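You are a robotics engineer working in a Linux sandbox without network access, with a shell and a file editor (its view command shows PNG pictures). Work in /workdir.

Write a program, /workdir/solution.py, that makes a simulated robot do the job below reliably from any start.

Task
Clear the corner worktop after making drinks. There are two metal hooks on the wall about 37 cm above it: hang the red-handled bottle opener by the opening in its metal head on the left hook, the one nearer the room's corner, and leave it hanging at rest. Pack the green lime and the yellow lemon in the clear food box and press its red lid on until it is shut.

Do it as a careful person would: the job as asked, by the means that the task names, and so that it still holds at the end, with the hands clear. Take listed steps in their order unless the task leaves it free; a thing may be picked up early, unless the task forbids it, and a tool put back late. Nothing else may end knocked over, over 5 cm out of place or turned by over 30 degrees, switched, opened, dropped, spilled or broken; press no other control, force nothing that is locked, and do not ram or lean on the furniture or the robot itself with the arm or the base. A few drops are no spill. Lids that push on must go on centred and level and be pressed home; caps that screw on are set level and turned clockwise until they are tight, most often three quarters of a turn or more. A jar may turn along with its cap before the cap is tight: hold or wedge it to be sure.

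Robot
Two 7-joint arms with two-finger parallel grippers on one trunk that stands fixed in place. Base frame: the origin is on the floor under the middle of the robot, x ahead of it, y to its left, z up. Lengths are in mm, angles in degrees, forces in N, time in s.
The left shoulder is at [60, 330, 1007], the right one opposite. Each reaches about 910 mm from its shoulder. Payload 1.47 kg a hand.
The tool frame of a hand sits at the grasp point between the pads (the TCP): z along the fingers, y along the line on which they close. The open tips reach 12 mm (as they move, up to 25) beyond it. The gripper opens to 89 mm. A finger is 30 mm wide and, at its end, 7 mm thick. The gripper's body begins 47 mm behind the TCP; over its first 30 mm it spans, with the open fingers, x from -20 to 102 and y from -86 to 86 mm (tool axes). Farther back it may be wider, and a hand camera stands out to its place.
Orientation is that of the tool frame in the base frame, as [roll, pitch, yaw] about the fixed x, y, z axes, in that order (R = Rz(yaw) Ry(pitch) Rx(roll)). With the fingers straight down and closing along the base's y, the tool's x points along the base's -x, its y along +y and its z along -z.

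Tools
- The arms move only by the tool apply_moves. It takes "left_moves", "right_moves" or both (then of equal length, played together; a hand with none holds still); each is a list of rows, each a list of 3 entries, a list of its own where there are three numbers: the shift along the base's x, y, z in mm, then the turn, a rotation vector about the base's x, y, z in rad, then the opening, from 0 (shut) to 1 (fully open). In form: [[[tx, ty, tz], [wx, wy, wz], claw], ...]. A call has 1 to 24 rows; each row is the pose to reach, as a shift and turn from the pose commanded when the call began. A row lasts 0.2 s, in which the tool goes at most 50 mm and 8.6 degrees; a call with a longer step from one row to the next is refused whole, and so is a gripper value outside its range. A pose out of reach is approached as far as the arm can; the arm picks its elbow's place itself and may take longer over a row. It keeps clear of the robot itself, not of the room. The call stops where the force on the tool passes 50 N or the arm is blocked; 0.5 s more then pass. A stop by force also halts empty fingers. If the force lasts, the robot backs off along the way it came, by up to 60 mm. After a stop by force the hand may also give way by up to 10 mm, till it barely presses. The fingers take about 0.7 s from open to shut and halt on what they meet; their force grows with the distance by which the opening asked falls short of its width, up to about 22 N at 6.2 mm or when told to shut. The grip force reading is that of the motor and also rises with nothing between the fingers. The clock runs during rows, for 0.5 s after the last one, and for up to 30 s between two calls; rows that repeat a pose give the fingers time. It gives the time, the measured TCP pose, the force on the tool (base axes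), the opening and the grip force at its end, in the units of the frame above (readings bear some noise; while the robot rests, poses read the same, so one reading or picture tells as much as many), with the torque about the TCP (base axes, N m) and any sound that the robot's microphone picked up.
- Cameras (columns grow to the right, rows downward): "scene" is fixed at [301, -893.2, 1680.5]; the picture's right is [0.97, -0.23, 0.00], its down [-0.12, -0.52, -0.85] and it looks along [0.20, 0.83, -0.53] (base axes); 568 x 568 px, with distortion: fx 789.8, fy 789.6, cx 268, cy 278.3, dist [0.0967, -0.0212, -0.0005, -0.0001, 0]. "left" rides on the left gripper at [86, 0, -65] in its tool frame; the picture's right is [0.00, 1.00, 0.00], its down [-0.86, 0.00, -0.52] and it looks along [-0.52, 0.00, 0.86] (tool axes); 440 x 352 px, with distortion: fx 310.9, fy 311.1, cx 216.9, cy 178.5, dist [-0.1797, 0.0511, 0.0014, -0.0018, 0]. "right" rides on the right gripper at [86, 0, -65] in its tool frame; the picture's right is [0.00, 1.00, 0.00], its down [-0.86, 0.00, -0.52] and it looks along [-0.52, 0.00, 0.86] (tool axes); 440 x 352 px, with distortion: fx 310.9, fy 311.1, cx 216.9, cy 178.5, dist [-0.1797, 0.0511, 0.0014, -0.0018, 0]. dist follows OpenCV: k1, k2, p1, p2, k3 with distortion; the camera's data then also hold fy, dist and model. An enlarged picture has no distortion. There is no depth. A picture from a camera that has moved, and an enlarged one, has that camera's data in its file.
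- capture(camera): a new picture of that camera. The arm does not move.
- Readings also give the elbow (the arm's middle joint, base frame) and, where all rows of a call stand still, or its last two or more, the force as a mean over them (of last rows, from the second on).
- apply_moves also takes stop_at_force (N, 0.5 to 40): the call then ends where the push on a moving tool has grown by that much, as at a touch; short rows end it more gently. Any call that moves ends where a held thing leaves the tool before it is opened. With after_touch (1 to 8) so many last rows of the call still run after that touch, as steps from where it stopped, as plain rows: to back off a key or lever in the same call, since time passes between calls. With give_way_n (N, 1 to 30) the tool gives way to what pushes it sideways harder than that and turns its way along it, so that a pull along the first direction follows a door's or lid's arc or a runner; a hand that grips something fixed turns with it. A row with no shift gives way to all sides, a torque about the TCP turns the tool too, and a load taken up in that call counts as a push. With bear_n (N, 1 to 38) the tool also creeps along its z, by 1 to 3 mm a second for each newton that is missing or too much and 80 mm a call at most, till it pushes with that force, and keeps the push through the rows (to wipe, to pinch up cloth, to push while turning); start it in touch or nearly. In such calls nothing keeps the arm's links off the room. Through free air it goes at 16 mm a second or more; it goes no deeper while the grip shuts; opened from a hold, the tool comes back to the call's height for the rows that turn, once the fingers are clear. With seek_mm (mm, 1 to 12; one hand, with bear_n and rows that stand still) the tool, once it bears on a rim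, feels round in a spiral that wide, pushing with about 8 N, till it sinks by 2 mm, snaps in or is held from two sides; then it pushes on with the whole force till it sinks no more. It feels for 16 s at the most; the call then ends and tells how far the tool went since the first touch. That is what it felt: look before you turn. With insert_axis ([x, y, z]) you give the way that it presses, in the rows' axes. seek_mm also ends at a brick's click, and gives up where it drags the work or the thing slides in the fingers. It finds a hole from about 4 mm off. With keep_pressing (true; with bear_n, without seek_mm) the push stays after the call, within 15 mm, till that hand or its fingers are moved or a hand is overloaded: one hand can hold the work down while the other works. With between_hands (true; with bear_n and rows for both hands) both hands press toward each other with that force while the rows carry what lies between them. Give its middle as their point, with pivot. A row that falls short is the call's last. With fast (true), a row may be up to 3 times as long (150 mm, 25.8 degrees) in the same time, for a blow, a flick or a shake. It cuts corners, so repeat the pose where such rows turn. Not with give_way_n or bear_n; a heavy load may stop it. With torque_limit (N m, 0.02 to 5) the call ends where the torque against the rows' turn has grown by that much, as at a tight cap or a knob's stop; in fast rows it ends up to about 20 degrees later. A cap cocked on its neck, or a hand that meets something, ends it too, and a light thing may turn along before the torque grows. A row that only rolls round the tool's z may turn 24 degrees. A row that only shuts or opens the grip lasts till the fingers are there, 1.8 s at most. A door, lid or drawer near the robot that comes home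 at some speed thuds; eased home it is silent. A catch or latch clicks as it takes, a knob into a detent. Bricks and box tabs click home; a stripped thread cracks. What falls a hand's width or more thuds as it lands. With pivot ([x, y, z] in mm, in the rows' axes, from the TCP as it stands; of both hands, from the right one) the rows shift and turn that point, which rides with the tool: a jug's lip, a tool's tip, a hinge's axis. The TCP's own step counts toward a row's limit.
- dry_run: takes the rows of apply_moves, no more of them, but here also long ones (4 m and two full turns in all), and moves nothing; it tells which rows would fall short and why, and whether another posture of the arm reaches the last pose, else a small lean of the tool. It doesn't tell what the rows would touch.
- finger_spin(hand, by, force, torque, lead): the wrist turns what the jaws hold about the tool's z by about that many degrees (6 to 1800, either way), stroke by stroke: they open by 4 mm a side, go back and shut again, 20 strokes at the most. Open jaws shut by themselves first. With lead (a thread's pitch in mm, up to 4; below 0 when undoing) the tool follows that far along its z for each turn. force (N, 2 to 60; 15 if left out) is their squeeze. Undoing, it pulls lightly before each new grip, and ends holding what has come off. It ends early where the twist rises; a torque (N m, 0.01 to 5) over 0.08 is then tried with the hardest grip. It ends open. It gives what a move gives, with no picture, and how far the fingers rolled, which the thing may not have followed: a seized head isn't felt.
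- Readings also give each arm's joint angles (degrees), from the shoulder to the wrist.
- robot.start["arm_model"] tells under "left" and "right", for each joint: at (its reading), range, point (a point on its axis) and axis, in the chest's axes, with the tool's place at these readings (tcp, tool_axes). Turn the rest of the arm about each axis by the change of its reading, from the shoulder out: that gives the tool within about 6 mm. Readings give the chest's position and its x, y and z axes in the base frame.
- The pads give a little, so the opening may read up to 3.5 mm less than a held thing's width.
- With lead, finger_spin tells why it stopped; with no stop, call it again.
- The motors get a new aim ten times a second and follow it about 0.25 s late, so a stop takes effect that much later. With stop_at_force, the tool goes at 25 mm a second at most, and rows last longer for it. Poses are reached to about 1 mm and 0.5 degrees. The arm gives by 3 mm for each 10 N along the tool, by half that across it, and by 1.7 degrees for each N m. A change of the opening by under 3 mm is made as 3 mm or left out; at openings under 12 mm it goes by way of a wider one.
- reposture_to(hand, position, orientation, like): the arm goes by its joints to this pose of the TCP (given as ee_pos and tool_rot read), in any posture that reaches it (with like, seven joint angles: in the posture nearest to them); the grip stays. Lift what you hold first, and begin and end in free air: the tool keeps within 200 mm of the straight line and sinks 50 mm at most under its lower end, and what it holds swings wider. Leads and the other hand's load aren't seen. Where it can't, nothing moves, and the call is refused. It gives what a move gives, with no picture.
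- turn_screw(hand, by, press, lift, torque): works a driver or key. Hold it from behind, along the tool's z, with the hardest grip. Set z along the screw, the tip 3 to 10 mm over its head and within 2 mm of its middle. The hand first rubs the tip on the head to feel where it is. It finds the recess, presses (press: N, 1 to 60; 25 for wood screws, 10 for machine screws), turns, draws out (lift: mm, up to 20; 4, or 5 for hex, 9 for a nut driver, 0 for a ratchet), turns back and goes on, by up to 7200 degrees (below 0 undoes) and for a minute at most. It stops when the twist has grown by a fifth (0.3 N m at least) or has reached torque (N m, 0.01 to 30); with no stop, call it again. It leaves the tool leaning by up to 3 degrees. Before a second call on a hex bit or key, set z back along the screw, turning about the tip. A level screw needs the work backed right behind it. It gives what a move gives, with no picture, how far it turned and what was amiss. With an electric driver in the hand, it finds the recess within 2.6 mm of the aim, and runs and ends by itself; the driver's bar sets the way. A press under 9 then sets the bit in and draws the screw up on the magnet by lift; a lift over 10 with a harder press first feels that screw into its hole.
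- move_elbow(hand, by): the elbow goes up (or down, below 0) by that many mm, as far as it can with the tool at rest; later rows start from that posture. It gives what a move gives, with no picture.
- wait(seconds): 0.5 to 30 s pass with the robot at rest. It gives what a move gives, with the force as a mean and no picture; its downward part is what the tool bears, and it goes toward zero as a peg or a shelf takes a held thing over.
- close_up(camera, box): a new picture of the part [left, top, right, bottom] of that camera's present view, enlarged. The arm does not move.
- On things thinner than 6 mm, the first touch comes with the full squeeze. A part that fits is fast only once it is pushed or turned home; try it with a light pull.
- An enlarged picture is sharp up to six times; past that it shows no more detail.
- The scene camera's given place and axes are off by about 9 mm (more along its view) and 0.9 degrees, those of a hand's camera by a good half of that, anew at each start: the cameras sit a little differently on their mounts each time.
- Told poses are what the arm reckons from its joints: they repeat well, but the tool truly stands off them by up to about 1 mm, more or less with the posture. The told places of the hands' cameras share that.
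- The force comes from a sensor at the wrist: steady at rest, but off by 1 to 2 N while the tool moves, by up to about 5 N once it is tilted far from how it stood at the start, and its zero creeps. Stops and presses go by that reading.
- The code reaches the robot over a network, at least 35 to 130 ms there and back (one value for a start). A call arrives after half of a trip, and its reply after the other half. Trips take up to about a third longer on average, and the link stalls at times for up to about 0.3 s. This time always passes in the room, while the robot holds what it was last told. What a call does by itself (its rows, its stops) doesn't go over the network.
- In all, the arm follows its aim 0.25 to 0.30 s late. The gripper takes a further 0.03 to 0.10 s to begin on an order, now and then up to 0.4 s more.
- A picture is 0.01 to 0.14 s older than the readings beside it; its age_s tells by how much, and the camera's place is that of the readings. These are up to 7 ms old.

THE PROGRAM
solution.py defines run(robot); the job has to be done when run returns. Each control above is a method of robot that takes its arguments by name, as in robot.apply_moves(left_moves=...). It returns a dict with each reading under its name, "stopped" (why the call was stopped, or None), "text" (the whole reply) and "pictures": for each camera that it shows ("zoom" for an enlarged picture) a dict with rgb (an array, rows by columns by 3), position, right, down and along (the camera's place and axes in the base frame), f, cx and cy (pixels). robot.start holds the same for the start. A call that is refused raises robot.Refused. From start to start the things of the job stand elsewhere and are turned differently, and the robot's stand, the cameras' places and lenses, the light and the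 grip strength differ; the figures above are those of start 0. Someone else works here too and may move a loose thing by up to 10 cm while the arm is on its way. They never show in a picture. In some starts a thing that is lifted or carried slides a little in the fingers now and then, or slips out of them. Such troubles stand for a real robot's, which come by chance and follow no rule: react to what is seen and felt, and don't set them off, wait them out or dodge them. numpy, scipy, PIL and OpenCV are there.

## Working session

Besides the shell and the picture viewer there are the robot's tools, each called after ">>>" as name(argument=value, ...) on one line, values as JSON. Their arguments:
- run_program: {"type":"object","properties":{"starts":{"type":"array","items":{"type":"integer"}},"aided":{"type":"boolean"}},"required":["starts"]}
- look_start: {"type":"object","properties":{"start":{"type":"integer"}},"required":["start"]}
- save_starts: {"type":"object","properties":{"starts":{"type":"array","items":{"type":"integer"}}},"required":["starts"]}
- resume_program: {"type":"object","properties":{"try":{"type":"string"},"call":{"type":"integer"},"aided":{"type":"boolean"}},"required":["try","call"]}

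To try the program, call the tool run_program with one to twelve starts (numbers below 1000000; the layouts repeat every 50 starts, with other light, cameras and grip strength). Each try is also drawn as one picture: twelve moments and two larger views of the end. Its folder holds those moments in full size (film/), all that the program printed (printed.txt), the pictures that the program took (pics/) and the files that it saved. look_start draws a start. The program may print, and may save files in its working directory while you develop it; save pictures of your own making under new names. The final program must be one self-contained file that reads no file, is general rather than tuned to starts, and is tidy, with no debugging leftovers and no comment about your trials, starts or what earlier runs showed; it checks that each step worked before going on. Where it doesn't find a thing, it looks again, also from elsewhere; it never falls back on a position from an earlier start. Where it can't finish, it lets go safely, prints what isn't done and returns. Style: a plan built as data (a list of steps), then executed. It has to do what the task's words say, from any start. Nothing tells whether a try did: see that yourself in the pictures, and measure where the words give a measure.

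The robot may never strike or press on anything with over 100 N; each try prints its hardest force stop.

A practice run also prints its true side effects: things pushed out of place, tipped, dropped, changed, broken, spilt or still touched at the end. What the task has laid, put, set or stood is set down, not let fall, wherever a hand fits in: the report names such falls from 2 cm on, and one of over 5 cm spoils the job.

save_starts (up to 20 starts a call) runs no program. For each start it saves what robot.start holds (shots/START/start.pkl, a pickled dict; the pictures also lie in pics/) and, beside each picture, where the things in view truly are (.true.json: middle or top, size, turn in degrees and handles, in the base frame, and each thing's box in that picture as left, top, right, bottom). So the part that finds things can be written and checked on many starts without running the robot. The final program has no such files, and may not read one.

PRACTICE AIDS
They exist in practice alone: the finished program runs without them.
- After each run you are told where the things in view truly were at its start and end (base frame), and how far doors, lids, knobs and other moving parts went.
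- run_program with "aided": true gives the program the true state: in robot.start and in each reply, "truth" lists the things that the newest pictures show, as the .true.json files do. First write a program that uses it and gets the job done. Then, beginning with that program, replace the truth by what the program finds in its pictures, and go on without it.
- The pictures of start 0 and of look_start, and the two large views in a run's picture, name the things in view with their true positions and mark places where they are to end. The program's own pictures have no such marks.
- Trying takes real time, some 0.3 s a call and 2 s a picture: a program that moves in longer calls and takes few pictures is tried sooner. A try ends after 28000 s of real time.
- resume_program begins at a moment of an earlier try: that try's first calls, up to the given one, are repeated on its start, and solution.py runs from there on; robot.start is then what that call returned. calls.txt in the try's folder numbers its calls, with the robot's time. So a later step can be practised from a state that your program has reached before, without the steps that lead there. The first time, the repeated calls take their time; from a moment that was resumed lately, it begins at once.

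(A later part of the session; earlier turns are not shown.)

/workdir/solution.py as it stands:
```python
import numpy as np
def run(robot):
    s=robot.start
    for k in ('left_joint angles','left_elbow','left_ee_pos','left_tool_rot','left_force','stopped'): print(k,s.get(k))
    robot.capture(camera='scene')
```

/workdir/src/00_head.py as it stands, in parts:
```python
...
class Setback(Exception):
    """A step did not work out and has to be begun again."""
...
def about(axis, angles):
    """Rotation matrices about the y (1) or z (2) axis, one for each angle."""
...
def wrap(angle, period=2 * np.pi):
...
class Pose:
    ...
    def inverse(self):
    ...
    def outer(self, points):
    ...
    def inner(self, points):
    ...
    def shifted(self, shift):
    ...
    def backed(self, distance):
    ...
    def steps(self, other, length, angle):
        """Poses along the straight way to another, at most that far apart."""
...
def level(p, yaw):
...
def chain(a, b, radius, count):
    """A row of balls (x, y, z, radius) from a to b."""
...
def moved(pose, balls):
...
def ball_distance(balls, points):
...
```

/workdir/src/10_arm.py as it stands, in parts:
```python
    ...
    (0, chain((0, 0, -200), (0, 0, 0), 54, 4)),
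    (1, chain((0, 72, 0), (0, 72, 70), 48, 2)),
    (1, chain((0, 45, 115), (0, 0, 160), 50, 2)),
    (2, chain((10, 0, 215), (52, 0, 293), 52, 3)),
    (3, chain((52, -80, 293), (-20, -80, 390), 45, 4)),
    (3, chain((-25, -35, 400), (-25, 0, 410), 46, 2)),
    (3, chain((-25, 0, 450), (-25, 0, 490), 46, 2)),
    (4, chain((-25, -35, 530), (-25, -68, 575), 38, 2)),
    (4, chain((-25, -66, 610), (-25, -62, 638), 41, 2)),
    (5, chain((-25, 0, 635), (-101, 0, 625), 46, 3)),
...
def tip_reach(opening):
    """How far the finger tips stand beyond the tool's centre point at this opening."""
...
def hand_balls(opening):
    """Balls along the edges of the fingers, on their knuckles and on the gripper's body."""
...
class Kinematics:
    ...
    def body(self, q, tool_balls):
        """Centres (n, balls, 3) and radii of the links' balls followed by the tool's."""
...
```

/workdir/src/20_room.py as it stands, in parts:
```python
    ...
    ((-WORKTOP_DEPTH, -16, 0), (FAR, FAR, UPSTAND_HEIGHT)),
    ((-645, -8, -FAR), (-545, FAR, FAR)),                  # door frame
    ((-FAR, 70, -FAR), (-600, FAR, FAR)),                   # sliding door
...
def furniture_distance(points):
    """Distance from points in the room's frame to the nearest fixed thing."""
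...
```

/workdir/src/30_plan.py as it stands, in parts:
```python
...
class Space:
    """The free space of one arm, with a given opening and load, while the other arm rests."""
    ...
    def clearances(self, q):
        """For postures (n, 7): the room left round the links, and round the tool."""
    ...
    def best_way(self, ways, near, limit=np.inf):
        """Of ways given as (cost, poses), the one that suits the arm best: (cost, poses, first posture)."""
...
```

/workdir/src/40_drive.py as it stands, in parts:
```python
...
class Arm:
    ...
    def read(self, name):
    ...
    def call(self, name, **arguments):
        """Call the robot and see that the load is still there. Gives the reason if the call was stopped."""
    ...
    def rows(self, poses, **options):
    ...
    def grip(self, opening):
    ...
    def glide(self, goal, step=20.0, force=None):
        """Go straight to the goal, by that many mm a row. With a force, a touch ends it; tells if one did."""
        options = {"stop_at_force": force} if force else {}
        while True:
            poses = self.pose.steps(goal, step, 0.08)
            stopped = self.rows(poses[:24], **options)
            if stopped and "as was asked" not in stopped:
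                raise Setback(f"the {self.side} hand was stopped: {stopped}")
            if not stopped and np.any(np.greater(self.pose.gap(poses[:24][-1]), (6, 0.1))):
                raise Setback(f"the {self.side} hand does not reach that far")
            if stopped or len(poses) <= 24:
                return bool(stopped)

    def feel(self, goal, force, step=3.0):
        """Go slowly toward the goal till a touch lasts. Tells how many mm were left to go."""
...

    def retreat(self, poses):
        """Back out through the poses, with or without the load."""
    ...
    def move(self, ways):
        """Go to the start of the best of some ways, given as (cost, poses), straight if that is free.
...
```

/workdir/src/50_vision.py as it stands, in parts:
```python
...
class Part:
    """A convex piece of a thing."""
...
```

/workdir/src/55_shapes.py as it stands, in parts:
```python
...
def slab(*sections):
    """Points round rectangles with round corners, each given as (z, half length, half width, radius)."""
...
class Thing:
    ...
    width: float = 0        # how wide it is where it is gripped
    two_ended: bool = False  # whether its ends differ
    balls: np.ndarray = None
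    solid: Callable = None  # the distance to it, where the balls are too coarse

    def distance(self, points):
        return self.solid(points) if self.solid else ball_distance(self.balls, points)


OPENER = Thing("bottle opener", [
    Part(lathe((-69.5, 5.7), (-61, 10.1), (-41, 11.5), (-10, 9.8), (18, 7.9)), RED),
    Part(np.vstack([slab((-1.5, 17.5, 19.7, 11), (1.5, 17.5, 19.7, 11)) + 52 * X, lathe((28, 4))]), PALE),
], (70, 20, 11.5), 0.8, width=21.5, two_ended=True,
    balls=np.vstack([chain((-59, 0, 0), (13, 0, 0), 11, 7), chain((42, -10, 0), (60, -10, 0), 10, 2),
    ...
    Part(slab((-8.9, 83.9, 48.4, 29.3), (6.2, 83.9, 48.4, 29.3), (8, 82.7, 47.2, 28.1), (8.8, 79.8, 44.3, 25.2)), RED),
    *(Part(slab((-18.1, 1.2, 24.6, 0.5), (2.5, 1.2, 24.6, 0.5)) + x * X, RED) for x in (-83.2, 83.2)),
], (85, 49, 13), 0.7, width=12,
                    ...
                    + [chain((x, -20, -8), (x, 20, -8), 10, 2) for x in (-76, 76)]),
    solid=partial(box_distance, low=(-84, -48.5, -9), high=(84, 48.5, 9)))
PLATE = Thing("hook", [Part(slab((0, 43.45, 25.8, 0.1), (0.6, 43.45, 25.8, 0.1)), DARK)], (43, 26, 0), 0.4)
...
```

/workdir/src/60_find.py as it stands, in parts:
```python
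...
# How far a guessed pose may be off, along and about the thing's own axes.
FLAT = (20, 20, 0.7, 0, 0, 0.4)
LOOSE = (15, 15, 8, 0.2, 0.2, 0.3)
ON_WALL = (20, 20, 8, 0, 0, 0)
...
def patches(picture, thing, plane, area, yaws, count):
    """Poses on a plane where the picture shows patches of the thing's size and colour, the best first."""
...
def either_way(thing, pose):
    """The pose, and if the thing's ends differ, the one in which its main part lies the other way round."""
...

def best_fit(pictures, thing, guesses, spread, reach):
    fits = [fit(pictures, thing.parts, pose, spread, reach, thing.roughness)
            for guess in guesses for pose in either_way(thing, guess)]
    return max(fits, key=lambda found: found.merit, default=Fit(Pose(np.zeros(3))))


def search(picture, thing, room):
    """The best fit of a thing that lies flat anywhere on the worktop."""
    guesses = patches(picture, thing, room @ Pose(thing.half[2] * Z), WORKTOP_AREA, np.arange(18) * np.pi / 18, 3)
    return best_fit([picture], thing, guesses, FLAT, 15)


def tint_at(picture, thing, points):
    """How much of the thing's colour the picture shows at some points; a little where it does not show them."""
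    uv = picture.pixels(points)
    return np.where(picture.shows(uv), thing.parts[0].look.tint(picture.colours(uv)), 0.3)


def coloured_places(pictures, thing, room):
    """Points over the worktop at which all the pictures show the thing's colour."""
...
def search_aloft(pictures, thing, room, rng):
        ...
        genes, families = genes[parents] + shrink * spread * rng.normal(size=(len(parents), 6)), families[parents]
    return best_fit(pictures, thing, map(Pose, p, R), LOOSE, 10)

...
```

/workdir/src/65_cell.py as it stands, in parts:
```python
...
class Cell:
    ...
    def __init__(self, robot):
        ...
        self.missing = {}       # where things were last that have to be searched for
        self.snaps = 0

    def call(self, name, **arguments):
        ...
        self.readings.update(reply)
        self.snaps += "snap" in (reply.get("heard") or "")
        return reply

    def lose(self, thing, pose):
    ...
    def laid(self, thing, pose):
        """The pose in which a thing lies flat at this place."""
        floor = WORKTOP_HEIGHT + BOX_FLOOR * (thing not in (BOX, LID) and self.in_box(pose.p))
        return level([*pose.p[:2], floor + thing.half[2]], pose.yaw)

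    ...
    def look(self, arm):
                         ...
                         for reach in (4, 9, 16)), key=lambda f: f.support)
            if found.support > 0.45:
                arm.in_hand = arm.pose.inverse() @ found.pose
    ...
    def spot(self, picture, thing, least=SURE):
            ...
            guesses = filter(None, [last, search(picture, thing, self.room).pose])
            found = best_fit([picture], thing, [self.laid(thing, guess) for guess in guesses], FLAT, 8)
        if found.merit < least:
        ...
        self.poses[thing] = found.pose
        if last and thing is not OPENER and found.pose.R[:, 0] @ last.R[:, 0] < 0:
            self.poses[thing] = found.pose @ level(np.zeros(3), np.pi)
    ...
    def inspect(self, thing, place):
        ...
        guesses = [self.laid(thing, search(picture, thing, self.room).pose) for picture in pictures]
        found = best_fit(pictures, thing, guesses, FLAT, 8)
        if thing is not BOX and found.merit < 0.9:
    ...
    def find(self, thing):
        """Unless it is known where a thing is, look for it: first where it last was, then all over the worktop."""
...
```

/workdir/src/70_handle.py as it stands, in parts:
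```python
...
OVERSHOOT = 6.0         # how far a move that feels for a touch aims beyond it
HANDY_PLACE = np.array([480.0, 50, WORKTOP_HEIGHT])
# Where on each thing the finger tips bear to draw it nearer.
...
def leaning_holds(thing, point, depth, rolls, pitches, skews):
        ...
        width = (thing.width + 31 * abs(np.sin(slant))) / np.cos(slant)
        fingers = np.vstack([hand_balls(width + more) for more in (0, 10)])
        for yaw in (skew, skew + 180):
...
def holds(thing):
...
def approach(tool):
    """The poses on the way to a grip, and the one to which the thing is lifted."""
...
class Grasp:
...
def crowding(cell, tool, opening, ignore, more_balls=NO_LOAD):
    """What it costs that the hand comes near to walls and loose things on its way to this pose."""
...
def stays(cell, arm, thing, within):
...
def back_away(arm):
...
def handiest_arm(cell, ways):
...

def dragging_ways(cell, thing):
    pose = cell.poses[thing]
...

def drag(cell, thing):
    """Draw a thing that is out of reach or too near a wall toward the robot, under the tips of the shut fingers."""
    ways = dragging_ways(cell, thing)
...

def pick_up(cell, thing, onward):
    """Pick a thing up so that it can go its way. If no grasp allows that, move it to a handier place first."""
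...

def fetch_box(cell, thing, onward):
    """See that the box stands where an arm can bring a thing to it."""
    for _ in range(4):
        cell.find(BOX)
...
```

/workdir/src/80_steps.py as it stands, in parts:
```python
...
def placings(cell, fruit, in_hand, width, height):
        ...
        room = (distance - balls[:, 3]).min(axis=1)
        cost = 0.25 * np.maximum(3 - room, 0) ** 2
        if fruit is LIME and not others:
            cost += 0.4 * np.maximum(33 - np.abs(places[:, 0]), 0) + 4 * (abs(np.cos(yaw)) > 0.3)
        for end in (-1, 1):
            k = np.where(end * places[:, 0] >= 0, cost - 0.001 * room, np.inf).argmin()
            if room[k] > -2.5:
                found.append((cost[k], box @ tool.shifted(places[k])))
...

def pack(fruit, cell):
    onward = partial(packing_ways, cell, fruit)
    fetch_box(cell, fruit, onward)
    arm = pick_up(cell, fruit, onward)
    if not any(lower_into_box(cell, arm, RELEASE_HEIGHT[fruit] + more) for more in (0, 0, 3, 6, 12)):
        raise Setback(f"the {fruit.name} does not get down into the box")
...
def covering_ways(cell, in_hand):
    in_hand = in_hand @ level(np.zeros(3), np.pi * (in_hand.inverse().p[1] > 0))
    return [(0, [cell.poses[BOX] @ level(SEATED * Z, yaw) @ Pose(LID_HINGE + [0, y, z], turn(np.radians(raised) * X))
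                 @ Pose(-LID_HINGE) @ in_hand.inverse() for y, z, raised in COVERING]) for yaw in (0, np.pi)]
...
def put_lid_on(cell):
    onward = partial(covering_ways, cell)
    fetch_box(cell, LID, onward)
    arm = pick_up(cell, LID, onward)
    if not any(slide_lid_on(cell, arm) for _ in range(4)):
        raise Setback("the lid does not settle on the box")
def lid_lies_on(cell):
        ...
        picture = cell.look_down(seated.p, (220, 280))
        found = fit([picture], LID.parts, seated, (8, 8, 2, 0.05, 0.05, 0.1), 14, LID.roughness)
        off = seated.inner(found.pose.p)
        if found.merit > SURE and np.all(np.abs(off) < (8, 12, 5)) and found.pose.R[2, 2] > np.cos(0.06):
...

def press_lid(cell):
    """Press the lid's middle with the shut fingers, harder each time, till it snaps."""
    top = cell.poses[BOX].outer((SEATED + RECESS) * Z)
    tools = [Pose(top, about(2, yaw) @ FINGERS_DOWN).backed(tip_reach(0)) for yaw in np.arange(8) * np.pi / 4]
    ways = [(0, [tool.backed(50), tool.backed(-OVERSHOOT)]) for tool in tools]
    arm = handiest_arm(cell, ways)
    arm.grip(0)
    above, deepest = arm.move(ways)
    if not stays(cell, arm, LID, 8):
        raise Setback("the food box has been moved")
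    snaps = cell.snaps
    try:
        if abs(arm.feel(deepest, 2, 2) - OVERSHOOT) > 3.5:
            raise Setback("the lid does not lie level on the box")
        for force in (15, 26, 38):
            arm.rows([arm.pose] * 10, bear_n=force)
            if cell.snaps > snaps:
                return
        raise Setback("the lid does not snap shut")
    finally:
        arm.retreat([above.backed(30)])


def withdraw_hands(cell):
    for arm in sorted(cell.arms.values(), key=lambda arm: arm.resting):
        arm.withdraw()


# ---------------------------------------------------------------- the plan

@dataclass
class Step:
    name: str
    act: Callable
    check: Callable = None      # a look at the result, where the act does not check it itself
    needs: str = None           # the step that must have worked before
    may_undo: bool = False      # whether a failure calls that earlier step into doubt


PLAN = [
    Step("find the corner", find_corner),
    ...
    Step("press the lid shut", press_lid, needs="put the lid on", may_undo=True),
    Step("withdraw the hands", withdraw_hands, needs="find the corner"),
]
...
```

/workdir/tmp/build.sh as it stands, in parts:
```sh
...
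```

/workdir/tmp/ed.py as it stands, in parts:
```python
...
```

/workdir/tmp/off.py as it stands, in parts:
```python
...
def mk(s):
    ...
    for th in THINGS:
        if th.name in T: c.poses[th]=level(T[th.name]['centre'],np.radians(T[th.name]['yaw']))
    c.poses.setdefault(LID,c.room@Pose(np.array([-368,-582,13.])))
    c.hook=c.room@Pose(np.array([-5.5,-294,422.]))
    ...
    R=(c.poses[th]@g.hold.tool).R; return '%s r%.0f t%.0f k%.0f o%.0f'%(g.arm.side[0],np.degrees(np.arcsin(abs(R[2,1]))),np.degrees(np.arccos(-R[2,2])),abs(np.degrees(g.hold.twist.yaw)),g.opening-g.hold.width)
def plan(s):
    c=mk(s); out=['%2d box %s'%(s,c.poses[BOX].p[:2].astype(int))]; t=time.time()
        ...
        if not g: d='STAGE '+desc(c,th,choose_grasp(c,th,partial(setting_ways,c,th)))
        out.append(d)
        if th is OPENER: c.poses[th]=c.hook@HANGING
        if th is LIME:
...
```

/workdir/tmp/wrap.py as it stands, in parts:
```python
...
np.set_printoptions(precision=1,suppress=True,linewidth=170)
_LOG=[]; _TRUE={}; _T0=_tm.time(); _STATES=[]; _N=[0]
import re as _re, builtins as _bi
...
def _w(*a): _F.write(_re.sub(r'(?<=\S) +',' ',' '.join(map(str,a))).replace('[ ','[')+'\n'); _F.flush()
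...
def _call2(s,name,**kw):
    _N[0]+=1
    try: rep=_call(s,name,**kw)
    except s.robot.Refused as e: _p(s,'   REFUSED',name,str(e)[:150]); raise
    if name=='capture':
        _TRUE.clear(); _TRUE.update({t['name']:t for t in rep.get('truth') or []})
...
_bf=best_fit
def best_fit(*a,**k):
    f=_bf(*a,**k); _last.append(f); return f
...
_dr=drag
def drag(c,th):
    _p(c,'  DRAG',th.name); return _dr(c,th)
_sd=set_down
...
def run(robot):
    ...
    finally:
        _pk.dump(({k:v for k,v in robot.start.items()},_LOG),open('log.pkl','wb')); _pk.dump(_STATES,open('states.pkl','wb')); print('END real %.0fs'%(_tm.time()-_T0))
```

View /workdir/tmp/m1.png

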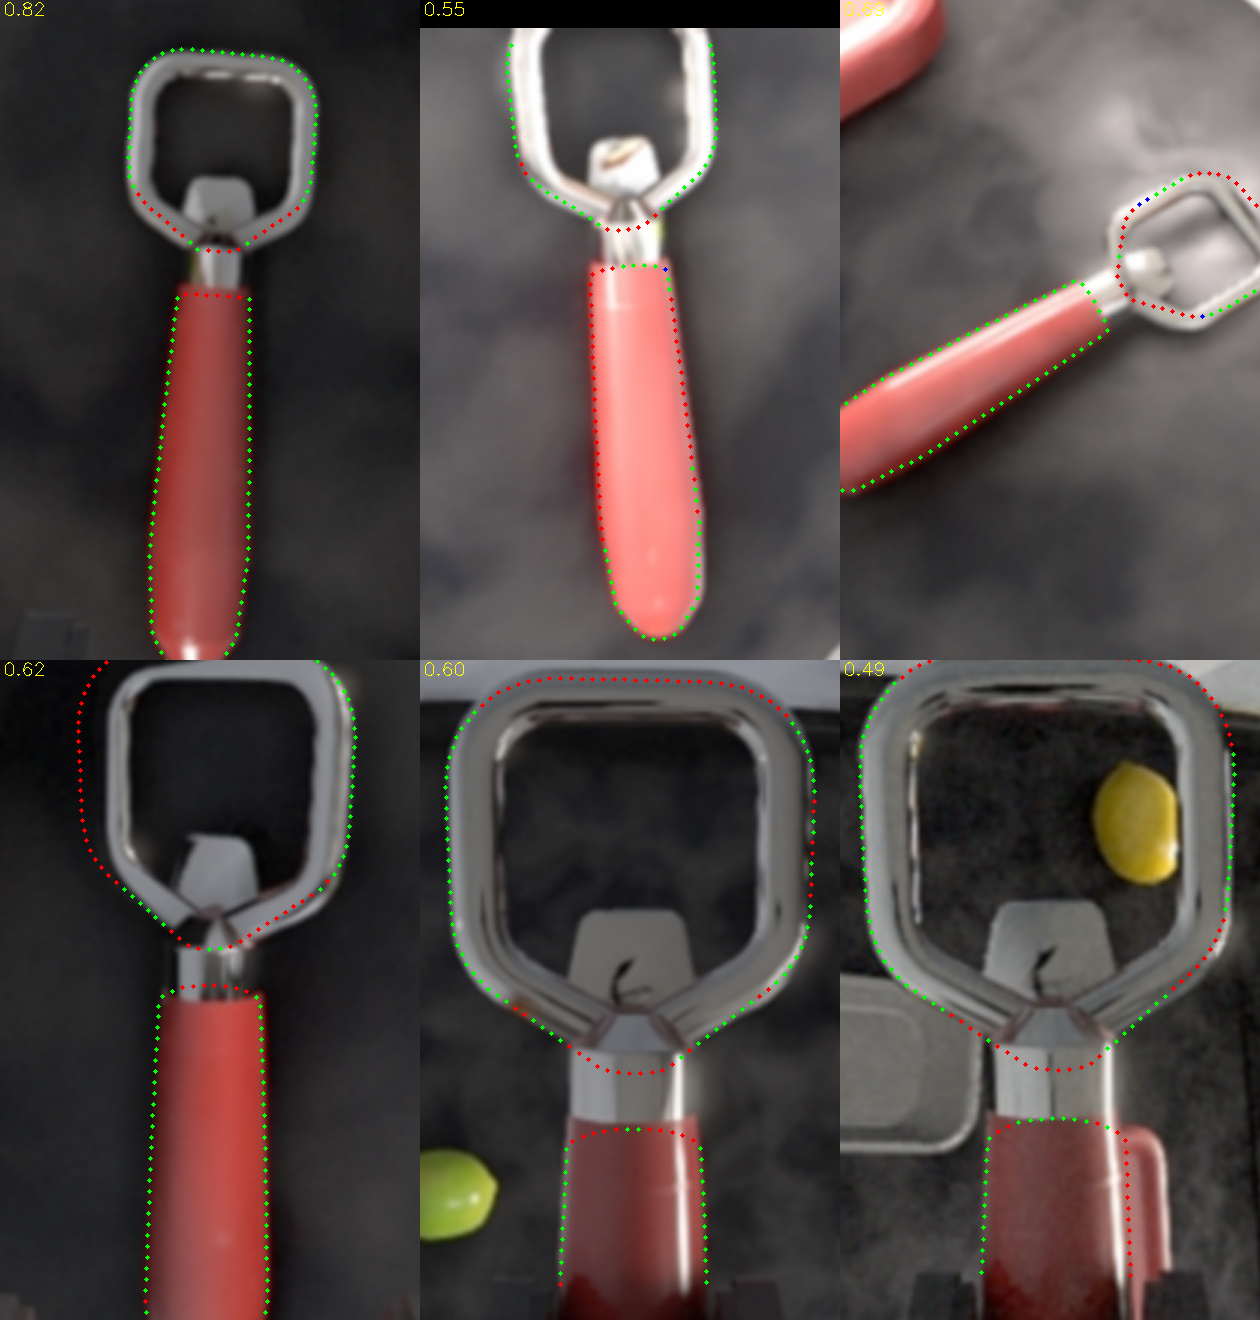

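```bash
cd /workdir; cp -r src old/src_c; cd tmp; cat > e5.py <<'EOF'
from ed import *
# shapes
sub('55','''    two_ended: bool = False  # whether its ends differ
    balls: np.ndarray = None
    solid: Callable = None  # the distance to it, where the balls are too coarse

    def distance(self, points):
        return self.solid(points) if self.solid else ball_distance(self.balls, points)
''','''    two_ended: bool = False
    tilt: float = 0         # by how much its front end is raised when it lies
    balls: np.ndarray = None
    solid: Callable = None  # the distance to it, where the balls are too coarse

    def distance(self, points):
        return self.solid(points) if self.solid else ball_distance(self.balls, points)

    def lying(self, pose):
        return Pose(pose.p, about(2, pose.yaw) @ about(1, -self.tilt))
''')
sub('55','], (70, 20, 11.5), 0.8, width=21.5','], (70, 20, 11.5), 1.2, width=21.5')
between('55','    *(Part(slab((-18.1','    solid=partial(box_distance','''    Part(slab((-18.1, 1.2, 24.6, 0.5), (2.5, 1.2, 24.6, 0.5)) + 83.2 * X, RED),     # its tab, on which it lies
], (85, 49, 13.5), 0.9, width=12, two_ended=True, tilt=0.058,
    balls=np.vstack([chain((-68, y, 0), (68, y, 0), 10, 5) for y in (-39, 39)]
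                    + [chain((x, -20, z), (x, 20, z), 10, 2) for x, z in ((-76, 0), (76, -8))]),
''')
# finding
sub('60','FLAT = (20, 20, 0.7, 0, 0, 0.4)\n','')
between('60','def best_fit(','def tint_at(','''def best_fit(pictures, thing, guesses, spread, reach):
    fits = [fit(pictures, thing.parts, guess, spread, reach, thing.roughness) for guess in guesses]
    return max(fits, key=lambda found: found.merit, default=Fit(Pose(np.zeros(3))))


def flat_fit(pictures, thing, guesses, reach):
    """The best fit of a thing that lies flat. The opener may be rolled on its round handle, which is not noted."""
    guesses = [thing.lying(pose) for guess in guesses for pose in either_way(thing, guess)]
    found = best_fit(pictures, thing, guesses, (20, 20, 0.7, 0.3 * (thing is OPENER), 0, 0.4), reach)
    return Fit(thing.lying(found.pose), found.support, found.seen)


def search(picture, thing, room):
    """The best fit of a thing that lies flat anywhere on the worktop."""
    guesses = patches(picture, thing, room @ Pose(thing.half[2] * Z), WORKTOP_AREA, np.arange(18) * np.pi / 18, 3)
    return flat_fit([picture], thing, guesses, 15)


''')
sub('60','    return best_fit(pictures, thing, map(Pose, p, R), LOOSE, 10)','    return best_fit(pictures, thing, [pose for guess in map(Pose, p, R) for pose in either_way(thing, guess)], LOOSE, 10)')
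sub('65','return level([*pose.p[:2], floor + thing.half[2]], pose.yaw)','return thing.lying(level([*pose.p[:2], floor + thing.half[2]], pose.yaw))')
sub('65','found = best_fit([picture], thing, [self.laid(thing, guess) for guess in guesses], FLAT, 8)','found = flat_fit([picture], thing, [self.laid(thing, guess) for guess in guesses], 8)')
sub('65','if last and thing is not OPENER and found','if last and thing not in (OPENER, LID) and found')
sub('65','found = best_fit(pictures, thing, guesses, FLAT, 8)','found = flat_fit(pictures, thing, guesses, 8)')
sub('65','if found.support > 0.45:','if found.support > 0.4:')
sub('65','        self.snaps = 0\n','        self.box_home = None    # where the box stood before it was dragged\n        self.shut = False       # whether the lid has snapped shut and not popped open since\n')
sub('65','''        self.snaps += "snap" in (reply.get("heard") or "")
''','''        heard = reply.get("heard") or ""
        if "snap" in heard or "pop" in heard:
            self.shut = heard.rfind("snap") > heard.rfind("pop")
''')
# driving
between('40','        while True:\n            poses = self.pose.steps','    def feel(','''        while True:
            before, poses = self.pose, self.pose.steps(goal, step, 0.08)
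            stopped = self.rows(poses[:24], **options)
            if stopped and "as was asked" not in stopped:
                raise Setback(f"the {self.side} hand was stopped: {stopped}")
            if stopped or np.all(np.less(self.pose.gap(goal), (5, 0.1))):
                return bool(stopped)
            if np.all(np.less(self.pose.gap(before), (3, 0.05))):
                raise Setback(f"the {self.side} hand does not reach that far")

''')
sub('40','''            if stopped or np.all(np.less(self.pose.gap(goal), (5, 0.1))):''','''            if stopped or len(poses) <= 24 and np.all(np.less(self.pose.gap(goal), (5, 0.1))):''')
# dragging
between('70','def dragging_ways(','def pick_up(','''def handy_pull(cell, thing):
    """A shift that draws a thing toward the robot, or off what it leans on, and past its neighbours."""
    pose = cell.poses[thing]
    gap = cell.room.outer(np.clip(cell.room.inner(HANDY_PLACE), -400, -200)) - pose.p
    if thing is LID and pose.R[2, 2] < 0.95:
        gap = 90 * pose.R[:, 2]
    pull = gap * [1, 1, 0] * min(1, LONGEST_PULL / np.linalg.norm(gap[:2]))

    def bumps(swing):
        swept = np.array([moved(pose.shifted(part * about(2, swing) @ pull), thing.balls) for part in (0.5, 1)])
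        return abs(swing) + max(15 - cell.clearances(swept, [thing, *FRUIT] if thing is BOX else [thing])[1], 0) / 10

    return about(2, min((0, -0.4, 0.4, -0.8, 0.8), key=bumps)) @ pull


def dragging_ways(cell, thing, pull):
    ways = []
    for lean, swing, roll in product((0.15, 0.45, 0.75), np.arange(8) * np.pi / 4, np.arange(4) * np.pi / 2):
        R = about(2, swing) @ about(1, lean) @ about(2, roll) @ FINGERS_DOWN
        balls = moved(Pose(np.zeros(3), R), hand_balls(0))
        lowest = balls[balls[:, 2] < balls[:, 2].min() + 0.1].mean(axis=0)
        tool = Pose(cell.poses[thing].outer(DRAG_POINT[thing]) - lowest[:3] + lowest[3] * Z, R)
        cost = lean + crowding(cell, tool, 0, FRUIT if thing is BOX else [thing])
        ways.append((cost, approach(tool)[:3] + [tool.shifted(pull)]))
    return ways


def drag(cell, thing, pull):
    """Shift a thing under the tips of the shut fingers. Tells whether that was done; not if it has been moved."""
    ways = dragging_ways(cell, thing, pull)
    arm = handiest_arm(cell, ways)
    arm.grip(0)
    _, near, start, _ = arm.move(ways)
    pose = cell.poses[thing]
    if not stays(cell, arm, thing, 6):
        return False
    try:
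        cell.lose(thing, pose)
        arm.feel(near, 3, 10)
        arm.feel(start.backed(-OVERSHOOT), 2)
        arm.rows([arm.pose] * 2 + arm.pose.steps(arm.pose.shifted(pull), 5, 1), bear_n=5)
        cell.lose(thing, pose.shifted(pull))
    finally:
        back_away(arm)
    return True


''')
sub('70','            drag(cell, thing)\n','            drag(cell, thing, handy_pull(cell, thing))\n')
between('70','\n\ndef fetch_box(',None,'')
sub('70','HANDY_PLACE =','LONGEST_PULL = 90.0\nHANDY_PLACE =')
sub('70','''    fingers = np.vstack([hand_balls(width + more) for more in (0, 10)])''','''    fingers = np.vstack([hand_balls(width + more) for more in (0, 10)])''')
# steps
sub('80','''        cost = 0.25 * np.maximum(3 - room, 0) ** 2
        if fruit is LIME and not others:
            cost += 0.4 * np.maximum(33 - np.abs(places[:, 0]), 0) + 4 * (abs(np.cos(yaw)) > 0.3)
''','''        cost = 0.25 * np.maximum(3 - room, 0) ** 2
        if fruit is LIME and not others:
            cost += 0.4 * np.maximum(33 - np.abs(places[:, 0]), 0) + 4 * (abs(np.cos(yaw)) > 0.3)
        else:
            cost += 0.05 * np.maximum(np.abs(places[:, 0]) - 22, 0)
''')
sub('80','''def pack(fruit, cell):
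    onward = partial(packing_ways, cell, fruit)
    fetch_box(cell, fruit, onward)
    arm = pick_up(cell, fruit, onward)
''','''def fetch_box(cell, things):
    """See that the box stands where an arm can bring each of the things to it."""
    def choices(thing):
        onward = partial(covering_ways, cell) if thing is LID else partial(packing_ways, cell, thing)
        return [(hold.in_hand, onward(hold.in_hand)) for hold in holds(thing) if hold.cost == 0]

    def in_reach(thing):
        return any(Space(arm, thing.width, moved(in_hand, thing.balls)).best_way(ways, arm.q)[1]
                   for in_hand, ways in choices(thing) for arm in cell.arms.values())

    for _ in range(5):
        cell.find(BOX)
        if not any(ways for _, ways in choices(things[0])):
            raise Setback(f"the food box has no room for the {things[0].name}")
        if all(map(in_reach, things)):
            return
        before = cell.poses[BOX]
        if drag(cell, BOX, handy_pull(cell, BOX)):
            cell.box_home = cell.box_home or before
    raise Setback("the food box stays out of reach")


def pack(fruit, cell):
    fetch_box(cell, (fruit, LID))
    arm = pick_up(cell, fruit, partial(packing_ways, cell, fruit))
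''')
sub('80','''    onward = partial(covering_ways, cell)
    fetch_box(cell, LID, onward)
    arm = pick_up(cell, LID, onward)
''','''    fetch_box(cell, (LID,))
    arm = pick_up(cell, LID, partial(covering_ways, cell))
''')
sub('80','''    in_hand = in_hand @ level(np.zeros(3), np.pi * (in_hand.inverse().p[1] > 0))
''','''    in_hand = in_hand @ level(np.zeros(3), np.pi * (in_hand.inverse().p[1] > 0))
''')
sub('80','''        found = fit([picture], LID.parts, seated, (8, 8, 2, 0.05, 0.05, 0.1), 14, LID.roughness)
''','''        found = best_fit([picture], LID, either_way(LID, seated), (12, 12, 2, 0.05, 0.05, 0.15), 20)
''')
between('80','def press_lid(','def withdraw_hands(','''def press_lid(cell):
    """Press the lid's middle with the shut fingers, harder each time, till it snaps and stays shut."""
    top = cell.poses[BOX].outer((SEATED + RECESS) * Z)
    tools = [Pose(top, about(2, yaw) @ FINGERS_DOWN).backed(tip_reach(0)) for yaw in np.arange(8) * np.pi / 4]
    ways = [(0, [tool.backed(50), tool.backed(-OVERSHOOT)]) for tool in tools]
    arm = handiest_arm(cell, ways)
    arm.grip(0)
    above, deepest = arm.move(ways)
    if not stays(cell, arm, LID, 8):
        raise Setback("the food box has been moved")
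    try:
        for forces in ((20, 30, 38), (38, 38), (38, 38)):
            if abs(arm.feel(deepest, 2, 2) - OVERSHOOT) > 4:
                raise Setback("the lid does not lie level on the box")
            for force in forces:
                arm.rows([arm.pose] * 10, bear_n=force)
                if cell.shut and len(forces) > 2:
                    break
            arm.glide(deepest.backed(25), 3)
            arm.call("wait", seconds=2)
            if cell.shut:
                return
        raise Setback("the lid does not stay shut")
    finally:
        arm.retreat([above.backed(30)])


def put_box_back(cell):
    """If the box had to be drawn nearer, slide it back by its lid."""
    while cell.box_home and cell.box_home.gap(cell.poses[BOX])[0] > 25:
        before = cell.poses[BOX]
        pull = (cell.box_home.p - before.p) * [1, 1, 0]
        pull *= min(1, LONGEST_PULL / np.linalg.norm(pull))
        if drag(cell, LID, pull):
            cell.poses[BOX] = before.shifted(pull)
        if not lid_lies_on(cell) or cell.poses[BOX].gap(before)[0] < 10:
            raise Setback("the food box does not slide")


''')
sub('80','''    Step("withdraw the hands"''','''    Step("put the food box back", put_box_back, needs="press the lid shut"),
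    Step("withdraw the hands"''')
# wrapper
sub('tmp/wrap.py','''    _N[0]+=1
''','''    _N[0]+=1; was={x:a.q for x,a in s.arms.items()}
''')
sub('tmp/wrap.py','''    if name=='capture':''','''    for x,a in s.arms.items():
        if x+'_moves' in kw or kw.get('hand')==x:
            _TRACE.append((_N[0],name,x,was[x],a.q,kw.get('like'),rep.get('stopped'),s.readings['t'],a.width,'stop_at_force' in kw))
            if s.room:
                cen,r=a.kin.body(a.q[None],hand_balls(a.width)); n=len(a.kin.balls); d=(furniture_distance(s.room.inner(cen[0]))-r)[4:n]
                if d.min()<5 or 'blocked' in (rep.get('stopped') or ''): _p(s,'   near %.0f'%d.min(),x,'ball',d.argmin()+4,np.degrees(a.q).round())
    if name=='capture':''')
sub('tmp/wrap.py','_STATES=[];','_STATES=[]; _TRACE=[];')
sub('tmp/wrap.py',"_pk.dump(_STATES,open","_pk.dump(_TRACE,open('trace.pkl','wb')); _pk.dump(_STATES,open")
sub('tmp/wrap.py','''def drag(c,th):
    _p(c,'  DRAG',th.name); return _dr(c,th)''','''def drag(c,th,pull):
    _p(c,'  DRAG',th.name,pull); return _dr(c,th,pull)''')
EOF
python e5.py; grep -n "FLAT\|best_fit" ../src/*.py ev.py | cut -c1-150; cat ev.py | cut -c1-200
```

```text
../src/60_find.py:118:def best_fit(pictures, thing, guesses, spread, reach):
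../src/60_find.py:126:    found = best_fit(pictures, thing, guesses, (20, 20, 0.7, 0.3 * (thing is OPENER), 0, 0.4), reach)
../src/60_find.py:176:    return best_fit(pictures, thing, [pose for guess in map(Pose, p, R) for pose in either_way(thing, guess)], LOOSE, 10)
../src/80_steps.py:307:        found = best_fit([picture], LID, either_way(LID, seated), (12, 12, 2, 0.05, 0.05, 0.15), 20)
import lg
from lg import *
RUNS=['025_start0','026_start0','026_start1','026_start7','026_start13']
R={r:load(r)[1] for r in RUNS}
def tpose(p,th):
    t=p.truth.get(th.name)
    if not t or t['tilt']>3 and th not in FRUIT: return None
    q=tp(p,th); return q@Pose(2*X) if th is LEMON else q
def cases(th,held,near=(0,600)):
    for r,P in R.items():
        for i,p in enumerate(P):
            q=tpose(p,th)
            if q is None or bool(p.held and p.held[0] is th)!=held or not near[0]<np.linalg.norm(p.camera.p-q.p)<near[1]: continue
            if not held and q.p[2]>840: continue
            if not p.shows(p.pixels(q.p),25,held): continue
            if th is not LID and 'lid' in p.truth and np.linalg.norm(np.array(p.truth['lid']['centre'])[:2]-q.p[:2])<130 and p.truth['lid']['centre'][2]>820 and not p.held: continue
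            if p.held and p.held[0] is not th:
                p.hide(p.held[0].parts,p.tool@p.held[1])
                if not p.shows(p.pixels(q.p),25): continue
            yield r,i,p,q
if __name__=='__main__':
  for kap in (0.1,1,4):
    lg.KAPPA=kap; rng=np.random.default_rng(0); print('kappa',kap)
    for th,sp in ((LIME,(20,20,1,0,0,.6)),(LEMON,(20,20,1,0,0,.6)),(OPENER,(20,20,1,.1,.03,.3)),(BOX,(20,20,.5,0,0,.3)),(LID,(20,20,1,.02,.04,.3))):
        for held in (False,True):
            E=[]
            for r,i,p,q in cases(th,held,(0,330)):
                if held and p.truth[th.name]['tilt']>3: continue
                g=nudged(q,rng.normal(size=6)*([1,.3,1,0,0,.02] if held else [2,2,0,0,0,.05]))
                f=fit([p],th.parts,g,{LIME:(3,1,3,0,.1,.2),LEMON:(3,1,3,0,.1,.1)}.get(th,HELD.get(th)) if held else sp,8,th.roughness)
                E.append([*(f.pose.p-q.p),np.degrees(wrap(f.pose.yaw-q.yaw)),f.support*100])
            if E: E=np.array(E); print('  %-14s'%th.name,'held' if held else 'flat',len(E),'mean',E.mean(0),'rms',np.sqrt((E[:,:4]**2).mean(0)),'max',np.abs(E[:,:4]).max(0),'supp low',np.sort(E[:,4])[
```

```bash
cd /workdir/tmp; cat > e6.py <<'EOF'
from ed import *
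between('80','        for forces in ((20, 30, 38), (38, 38)','            arm.glide(deepest.backed(25), 3)','''        for forces in ((20, 30, 38), (38,), (38,), (38,)):
            if abs(arm.feel(deepest, 2, 2) - OVERSHOOT) > 4:
                raise Setback("the lid does not lie level on the box")
            for force in forces:
                if not cell.shut:
                    arm.rows([arm.pose] * 12, bear_n=force)
''')
sub('10','(1, chain((0, 72, 0), (0, 72, 70), 48, 2))','(1, chain((0, 72, 0), (0, 72, 70), 55, 2))')
sub('10','(3, chain((52, -80, 293), (-20, -80, 390), 45, 4))','(3, chain((52, -80, 293), (-20, -80, 390), 55, 4))')
sub('10','(4, chain((-25, -35, 530), (-25, -68, 575), 38, 2))','(4, chain((-25, -35, 530), (-25, -68, 575), 42, 2))')
sub('10','(4, chain((-25, -66, 610), (-25, -62, 638), 41, 2))','(4, chain((-25, -66, 610), (-25, -62, 638), 46, 2))')
sub('20','((-645, -8, -FAR), (-545, FAR, FAR)),                  # door frame','((-645, -22, -FAR), (-545, FAR, FAR)),                  # door frame')
sub('tmp/off.py',"c.poses[th]=level(T[th.name]['centre'],np.radians(T[th.name]['yaw']))","c.poses[th]=c.laid(th,level(T[th.name]['centre'],np.radians(T[th.name]['yaw'])))")
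sub('tmp/off.py',"c.poses.setdefault(LID,c.room@Pose(np.array([-368,-582,13.])))","c.poses.setdefault(LID,c.laid(LID,c.room@Pose(np.array([-368,-582,13.]))))")
sub('tmp/off.py',"        out.append(d)\n","        out.append(d+(' c%.1f'%COST[0] if th is OPENER else ''))\n")
sub('tmp/off.py',"def plan(s):","""COST=[0]
import inspect
_src=open('/workdir/src/70_handle.py').read(); _src=_src[_src.index('def choose_grasp'):_src.index('def stays')].replace('least, best = cost + reach + more, Grasp(arm, hold, opening)','least, best = cost + reach + more, Grasp(arm, hold, opening); COST[0]=least')
exec(_src)
def plan(s):""")
EOF
python e6.py; export OMP_NUM_THREADS=1; time python off.py "range(50)" | cut -c1-150
```

```text
 0 box [533  42] | l r10 t18 k0 o22 c7.4 | l r0 t0 k0 o22 | r r30 t30 k0 o22 | l r0 t3 k0 o22 13s
 1 box [450  50] | l r0 t15 k0 o22 c2.9 | l r0 t0 k0 o22 | r r0 t0 k0 o22 | l r0 t3 k0 o22 5s
 2 box [621 164] | l r0 t15 k0 o22 c3.3 | l r0 t0 k0 o22 | l r0 t0 k0 o22 | l r0 t3 k0 o22 7s
 3 box [406 116] | STAGE l r10 t18 k0 o22 c3.6 | l r0 t0 k0 o22 | l r15 t15 k0 o22 | l r0 t3 k0 o22 7s
 4 box [398 134] | l r20 t20 k0 o22 c3.4 | l r0 t0 k0 o22 | l r0 t0 k0 o22 | l r0 t3 k0 o22 6s
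 5 box [715   3] | STAGE l r0 t45 k40 o22 c10.3 | STAGE l r0 t0 k0 o22 | STAGE r r0 t30 k0 o22 | STAGE r r0 t3 k0 o22 54s
 6 box [506  79] | l r0 t15 k0 o22 c2.4 | l r0 t0 k0 o22 | l r15 t15 k0 o22 | l r0 t3 k0 o22 6s
 7 box [485  17] | STAGE NONE c0.5 | l r0 t0 k0 o22 | r r0 t12 k0 o22 | r r0 t3 k0 o22 3s
 8 box [532  89] | l r0 t15 k0 o22 c2.3 | l r0 t0 k0 o22 | l r0 t12 k0 o22 | l r0 t3 k0 o22 4s
 9 box [513  46] | l r0 t15 k0 o22 c3.1 | l r0 t0 k0 o22 | l r0 t30 k0 o22 | r r0 t3 k0 o22 6s
10 box [536  30] | l r0 t15 k0 o22 c2.6 | r r0 t0 k0 o22 | r r0 t30 k0 o22 | l r0 t3 k0 o22 5s
11 box [453  65] | l r0 t15 k0 o22 c2.4 | r r0 t0 k0 o22 | l r0 t30 k0 o22 | l r0 t3 k0 o22 4s
12 box [474  82] | l r0 t15 k0 o22 c4.8 | l r0 t0 k0 o22 | r r0 t12 k0 o22 | r r0 t3 k0 o22 11s
13 box [526 240] | l r20 t20 k0 o22 c3.3 | l r0 t12 k0 o22 | l r0 t12 k0 o22 | l r0 t3 k0 o22 4s
14 box [447  65] | l r20 t20 k0 o22 c5.8 | l r0 t0 k0 o22 | r r0 t0 k0 o22 | r r0 t3 k0 o22 7s
15 box [506  24] | l r0 t15 k0 o22 c2.6 | l r0 t0 k0 o22 | r r0 t0 k0 o22 | l r0 t3 k0 o22 2s
16 box [305 206] | l r20 t20 k0 o22 c3.9 | l r30 t30 k0 o22 | l r0 t12 k0 o22 | l r0 t3 k0 o22 4s
17 box [416  55] | l r0 t15 k0 o22 c2.5 | r r0 t0 k0 o22 | l r0 t12 k0 o22 | l r0 t3 k0 o22 4s
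18 box [386  63] | l r20 t20 k0 o22 c4.4 | l r0 t0 k0 o22 | l r0 t0 k0 o22 | l r0 t3 k0 o22 5s
19 box [458  76] | l r10 t18 k0 o22 c4.0 | l r15 t15 k0 o22 | r r15 t15 k0 o22 | l r0 t3 k0 o22 8s
20 box [454  86] | l r0 t15 k0 o22 c2.3 | l r15 t15 k0 o22 | l r15 t15 k0 o22 | l r0 t3 k0 o22 5s
21 box [412  81] | l r0 t15 k0 o22 c2.4 | r r0 t0 k0 o22 | r r0 t12 k0 o22 | l r0 t3 k0 o22 5s
22 box [526  91] | l r0 t15 k0 o22 c3.1 | l r0 t12 k0 o22 | l r30 t41 k0 o22 | r r0 t3 k0 o22 5s
23 box [623 121] | l r10 t18 k20 o22 c6.8 | l r0 t0 k0 o22 | l r15 t19 k0 o22 | l r0 t3 k0 o22 7s
24 box [395  42] | l r0 t15 k0 o22 c2.4 | l r0 t0 k0 o22 | l r0 t12 k0 o22 | l r0 t3 k0 o22 5s
25 box [504  50] | l r10 t18 k40 o22 c7.1 | l r0 t0 k0 o22 | r r30 t30 k0 o22 | r r0 t3 k0 o22 5s
26 box [372 106] | l r0 t15 k0 o22 c3.6 | l r0 t0 k0 o22 | r r0 t30 k0 o22 | l r0 t3 k0 o22 9s
27 box [571 106] | l r10 t18 k40 o22 c6.0 | l r15 t15 k0 o22 | r r0 t12 k0 o22 | l r0 t3 k0 o22 12s
28 box [528  48] | l r0 t15 k0 o22 c3.7 | l r0 t0 k0 o22 | l r0 t12 k0 o22 | l r0 t3 k0 o22 8s
29 box [433 126] | l r20 t20 k0 o15 c5.6 | l r0 t0 k0 o22 | l r0 t12 k0 o22 | r r0 t3 k0 o22 3s
30 box [341 153] | l r20 t20 k0 o15 c5.6 | l r0 t0 k0 o22 | l r0 t0 k0 o22 | l r0 t3 k0 o22 3s
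31 box [455  85] | l r0 t15 k0 o22 c2.4 | l r0 t0 k0 o22 | l r15 t15 k0 o22 | r r0 t3 k0 o22 4s
32 box [510 214] | l r0 t0 k0 o22 c4.6 | l r0 t0 k0 o22 | l r0 t0 k0 o22 | l r0 t3 k0 o22 12s
33 box [556  83] | l r0 t15 k0 o22 c2.9 | l r15 t15 k0 o22 | l r0 t30 k0 o22 | l r0 t3 k0 o22 3s
34 box [555 153] | l r0 t15 k0 o22 c2.5 | l r0 t0 k0 o22 | l r0 t12 k0 o22 | l r0 t3 k0 o22 4s
35 box [410  69] | l r10 t18 k40 o22 c6.2 | l r0 t0 k0 o22 | l r0 t0 k0 o22 | l r0 t3 k0 o22 9s
36 box [626 -16] | l r0 t15 k0 o22 c3.2 | r r0 t0 k0 o22 | r r15 t15 k0 o22 | l r0 t3 k0 o22 7s
37 box [513 202] | l r0 t15 k0 o22 c2.4 | l r0 t0 k0 o22 | l r0 t12 k0 o22 | l r0 t3 k0 o22 4s
38 box [588  83] | l r0 t15 k0 o22 c3.2 | r r30 t32 k0 o22 | r r0 t0 k0 o22 | l r0 t3 k0 o22 6s
39 box [ 602 -144] | STAGE r r20 t20 k0 o22 c6.2 | r r30 t32 k0 o22 | r r0 t0 k0 o22 | r r0 t3 k0 o22 3s
40 box [514 195] | l r0 t15 k0 o22 c2.4 | l r15 t19 k0 o22 | l r0 t12 k0 o22 | l r0 t3 k0 o22 3s
41 box [488  11] | STAGE l r0 t15 k0 o22 c4.3 | l r0 t0 k0 o22 | l r0 t0 k0 o22 | l r0 t3 k0 o22 9s
42 box [565 115] | l r10 t18 k0 o22 c3.8 | l r0 t0 k0 o22 | r r15 t19 k0 o22 | l r0 t3 k0 o22 6s
43 box [558 285] | l r0 t15 k0 o22 c3.3 | l r30 t32 k0 o22 | l r15 t15 k0 o22 | l r0 t3 k0 o22 3s
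44 box [439  76] | l r0 t15 k0 o22 c3.2 | r r15 t15 k0 o22 | r r15 t15 k0 o22 | r r0 t3 k0 o22 9s
45 box [492  63] | l r20 t20 k0 o22 c6.1 | l r0 t0 k0 o22 | r r15 t15 k0 o22 | r r0 t3 k0 o22 5s
46 box [563  52] | l r10 t18 k0 o22 c4.3 | l r0 t0 k0 o22 | l r15 t15 k0 o22 | r r0 t3 k0 o22 6s
47 box [658 117] | l r0 t15 k0 o22 c3.3 | l r0 t0 k0 o22 | l r0 t0 k0 o22 | l r0 t3 k0 o22 7s
48 box [461 -19] | l r20 t20 k0 o22 c5.8 | r r0 t0 k0 o22 | l r30 t30 k0 o22 | l r0 t3 k0 o22 9s
49 box [655  21] | l r0 t15 k0 o22 c2.4 | r r0 t0 k0 o22 | l r0 t0 k0 o22 | r r0 t15 k0 o22 7s
real	2m56.193s
user	5m46.562s
sys	0m2.118s
```

```bash
cd /workdir; tmp/build.sh tmp/wrap.py
```

```text
(no output)
```

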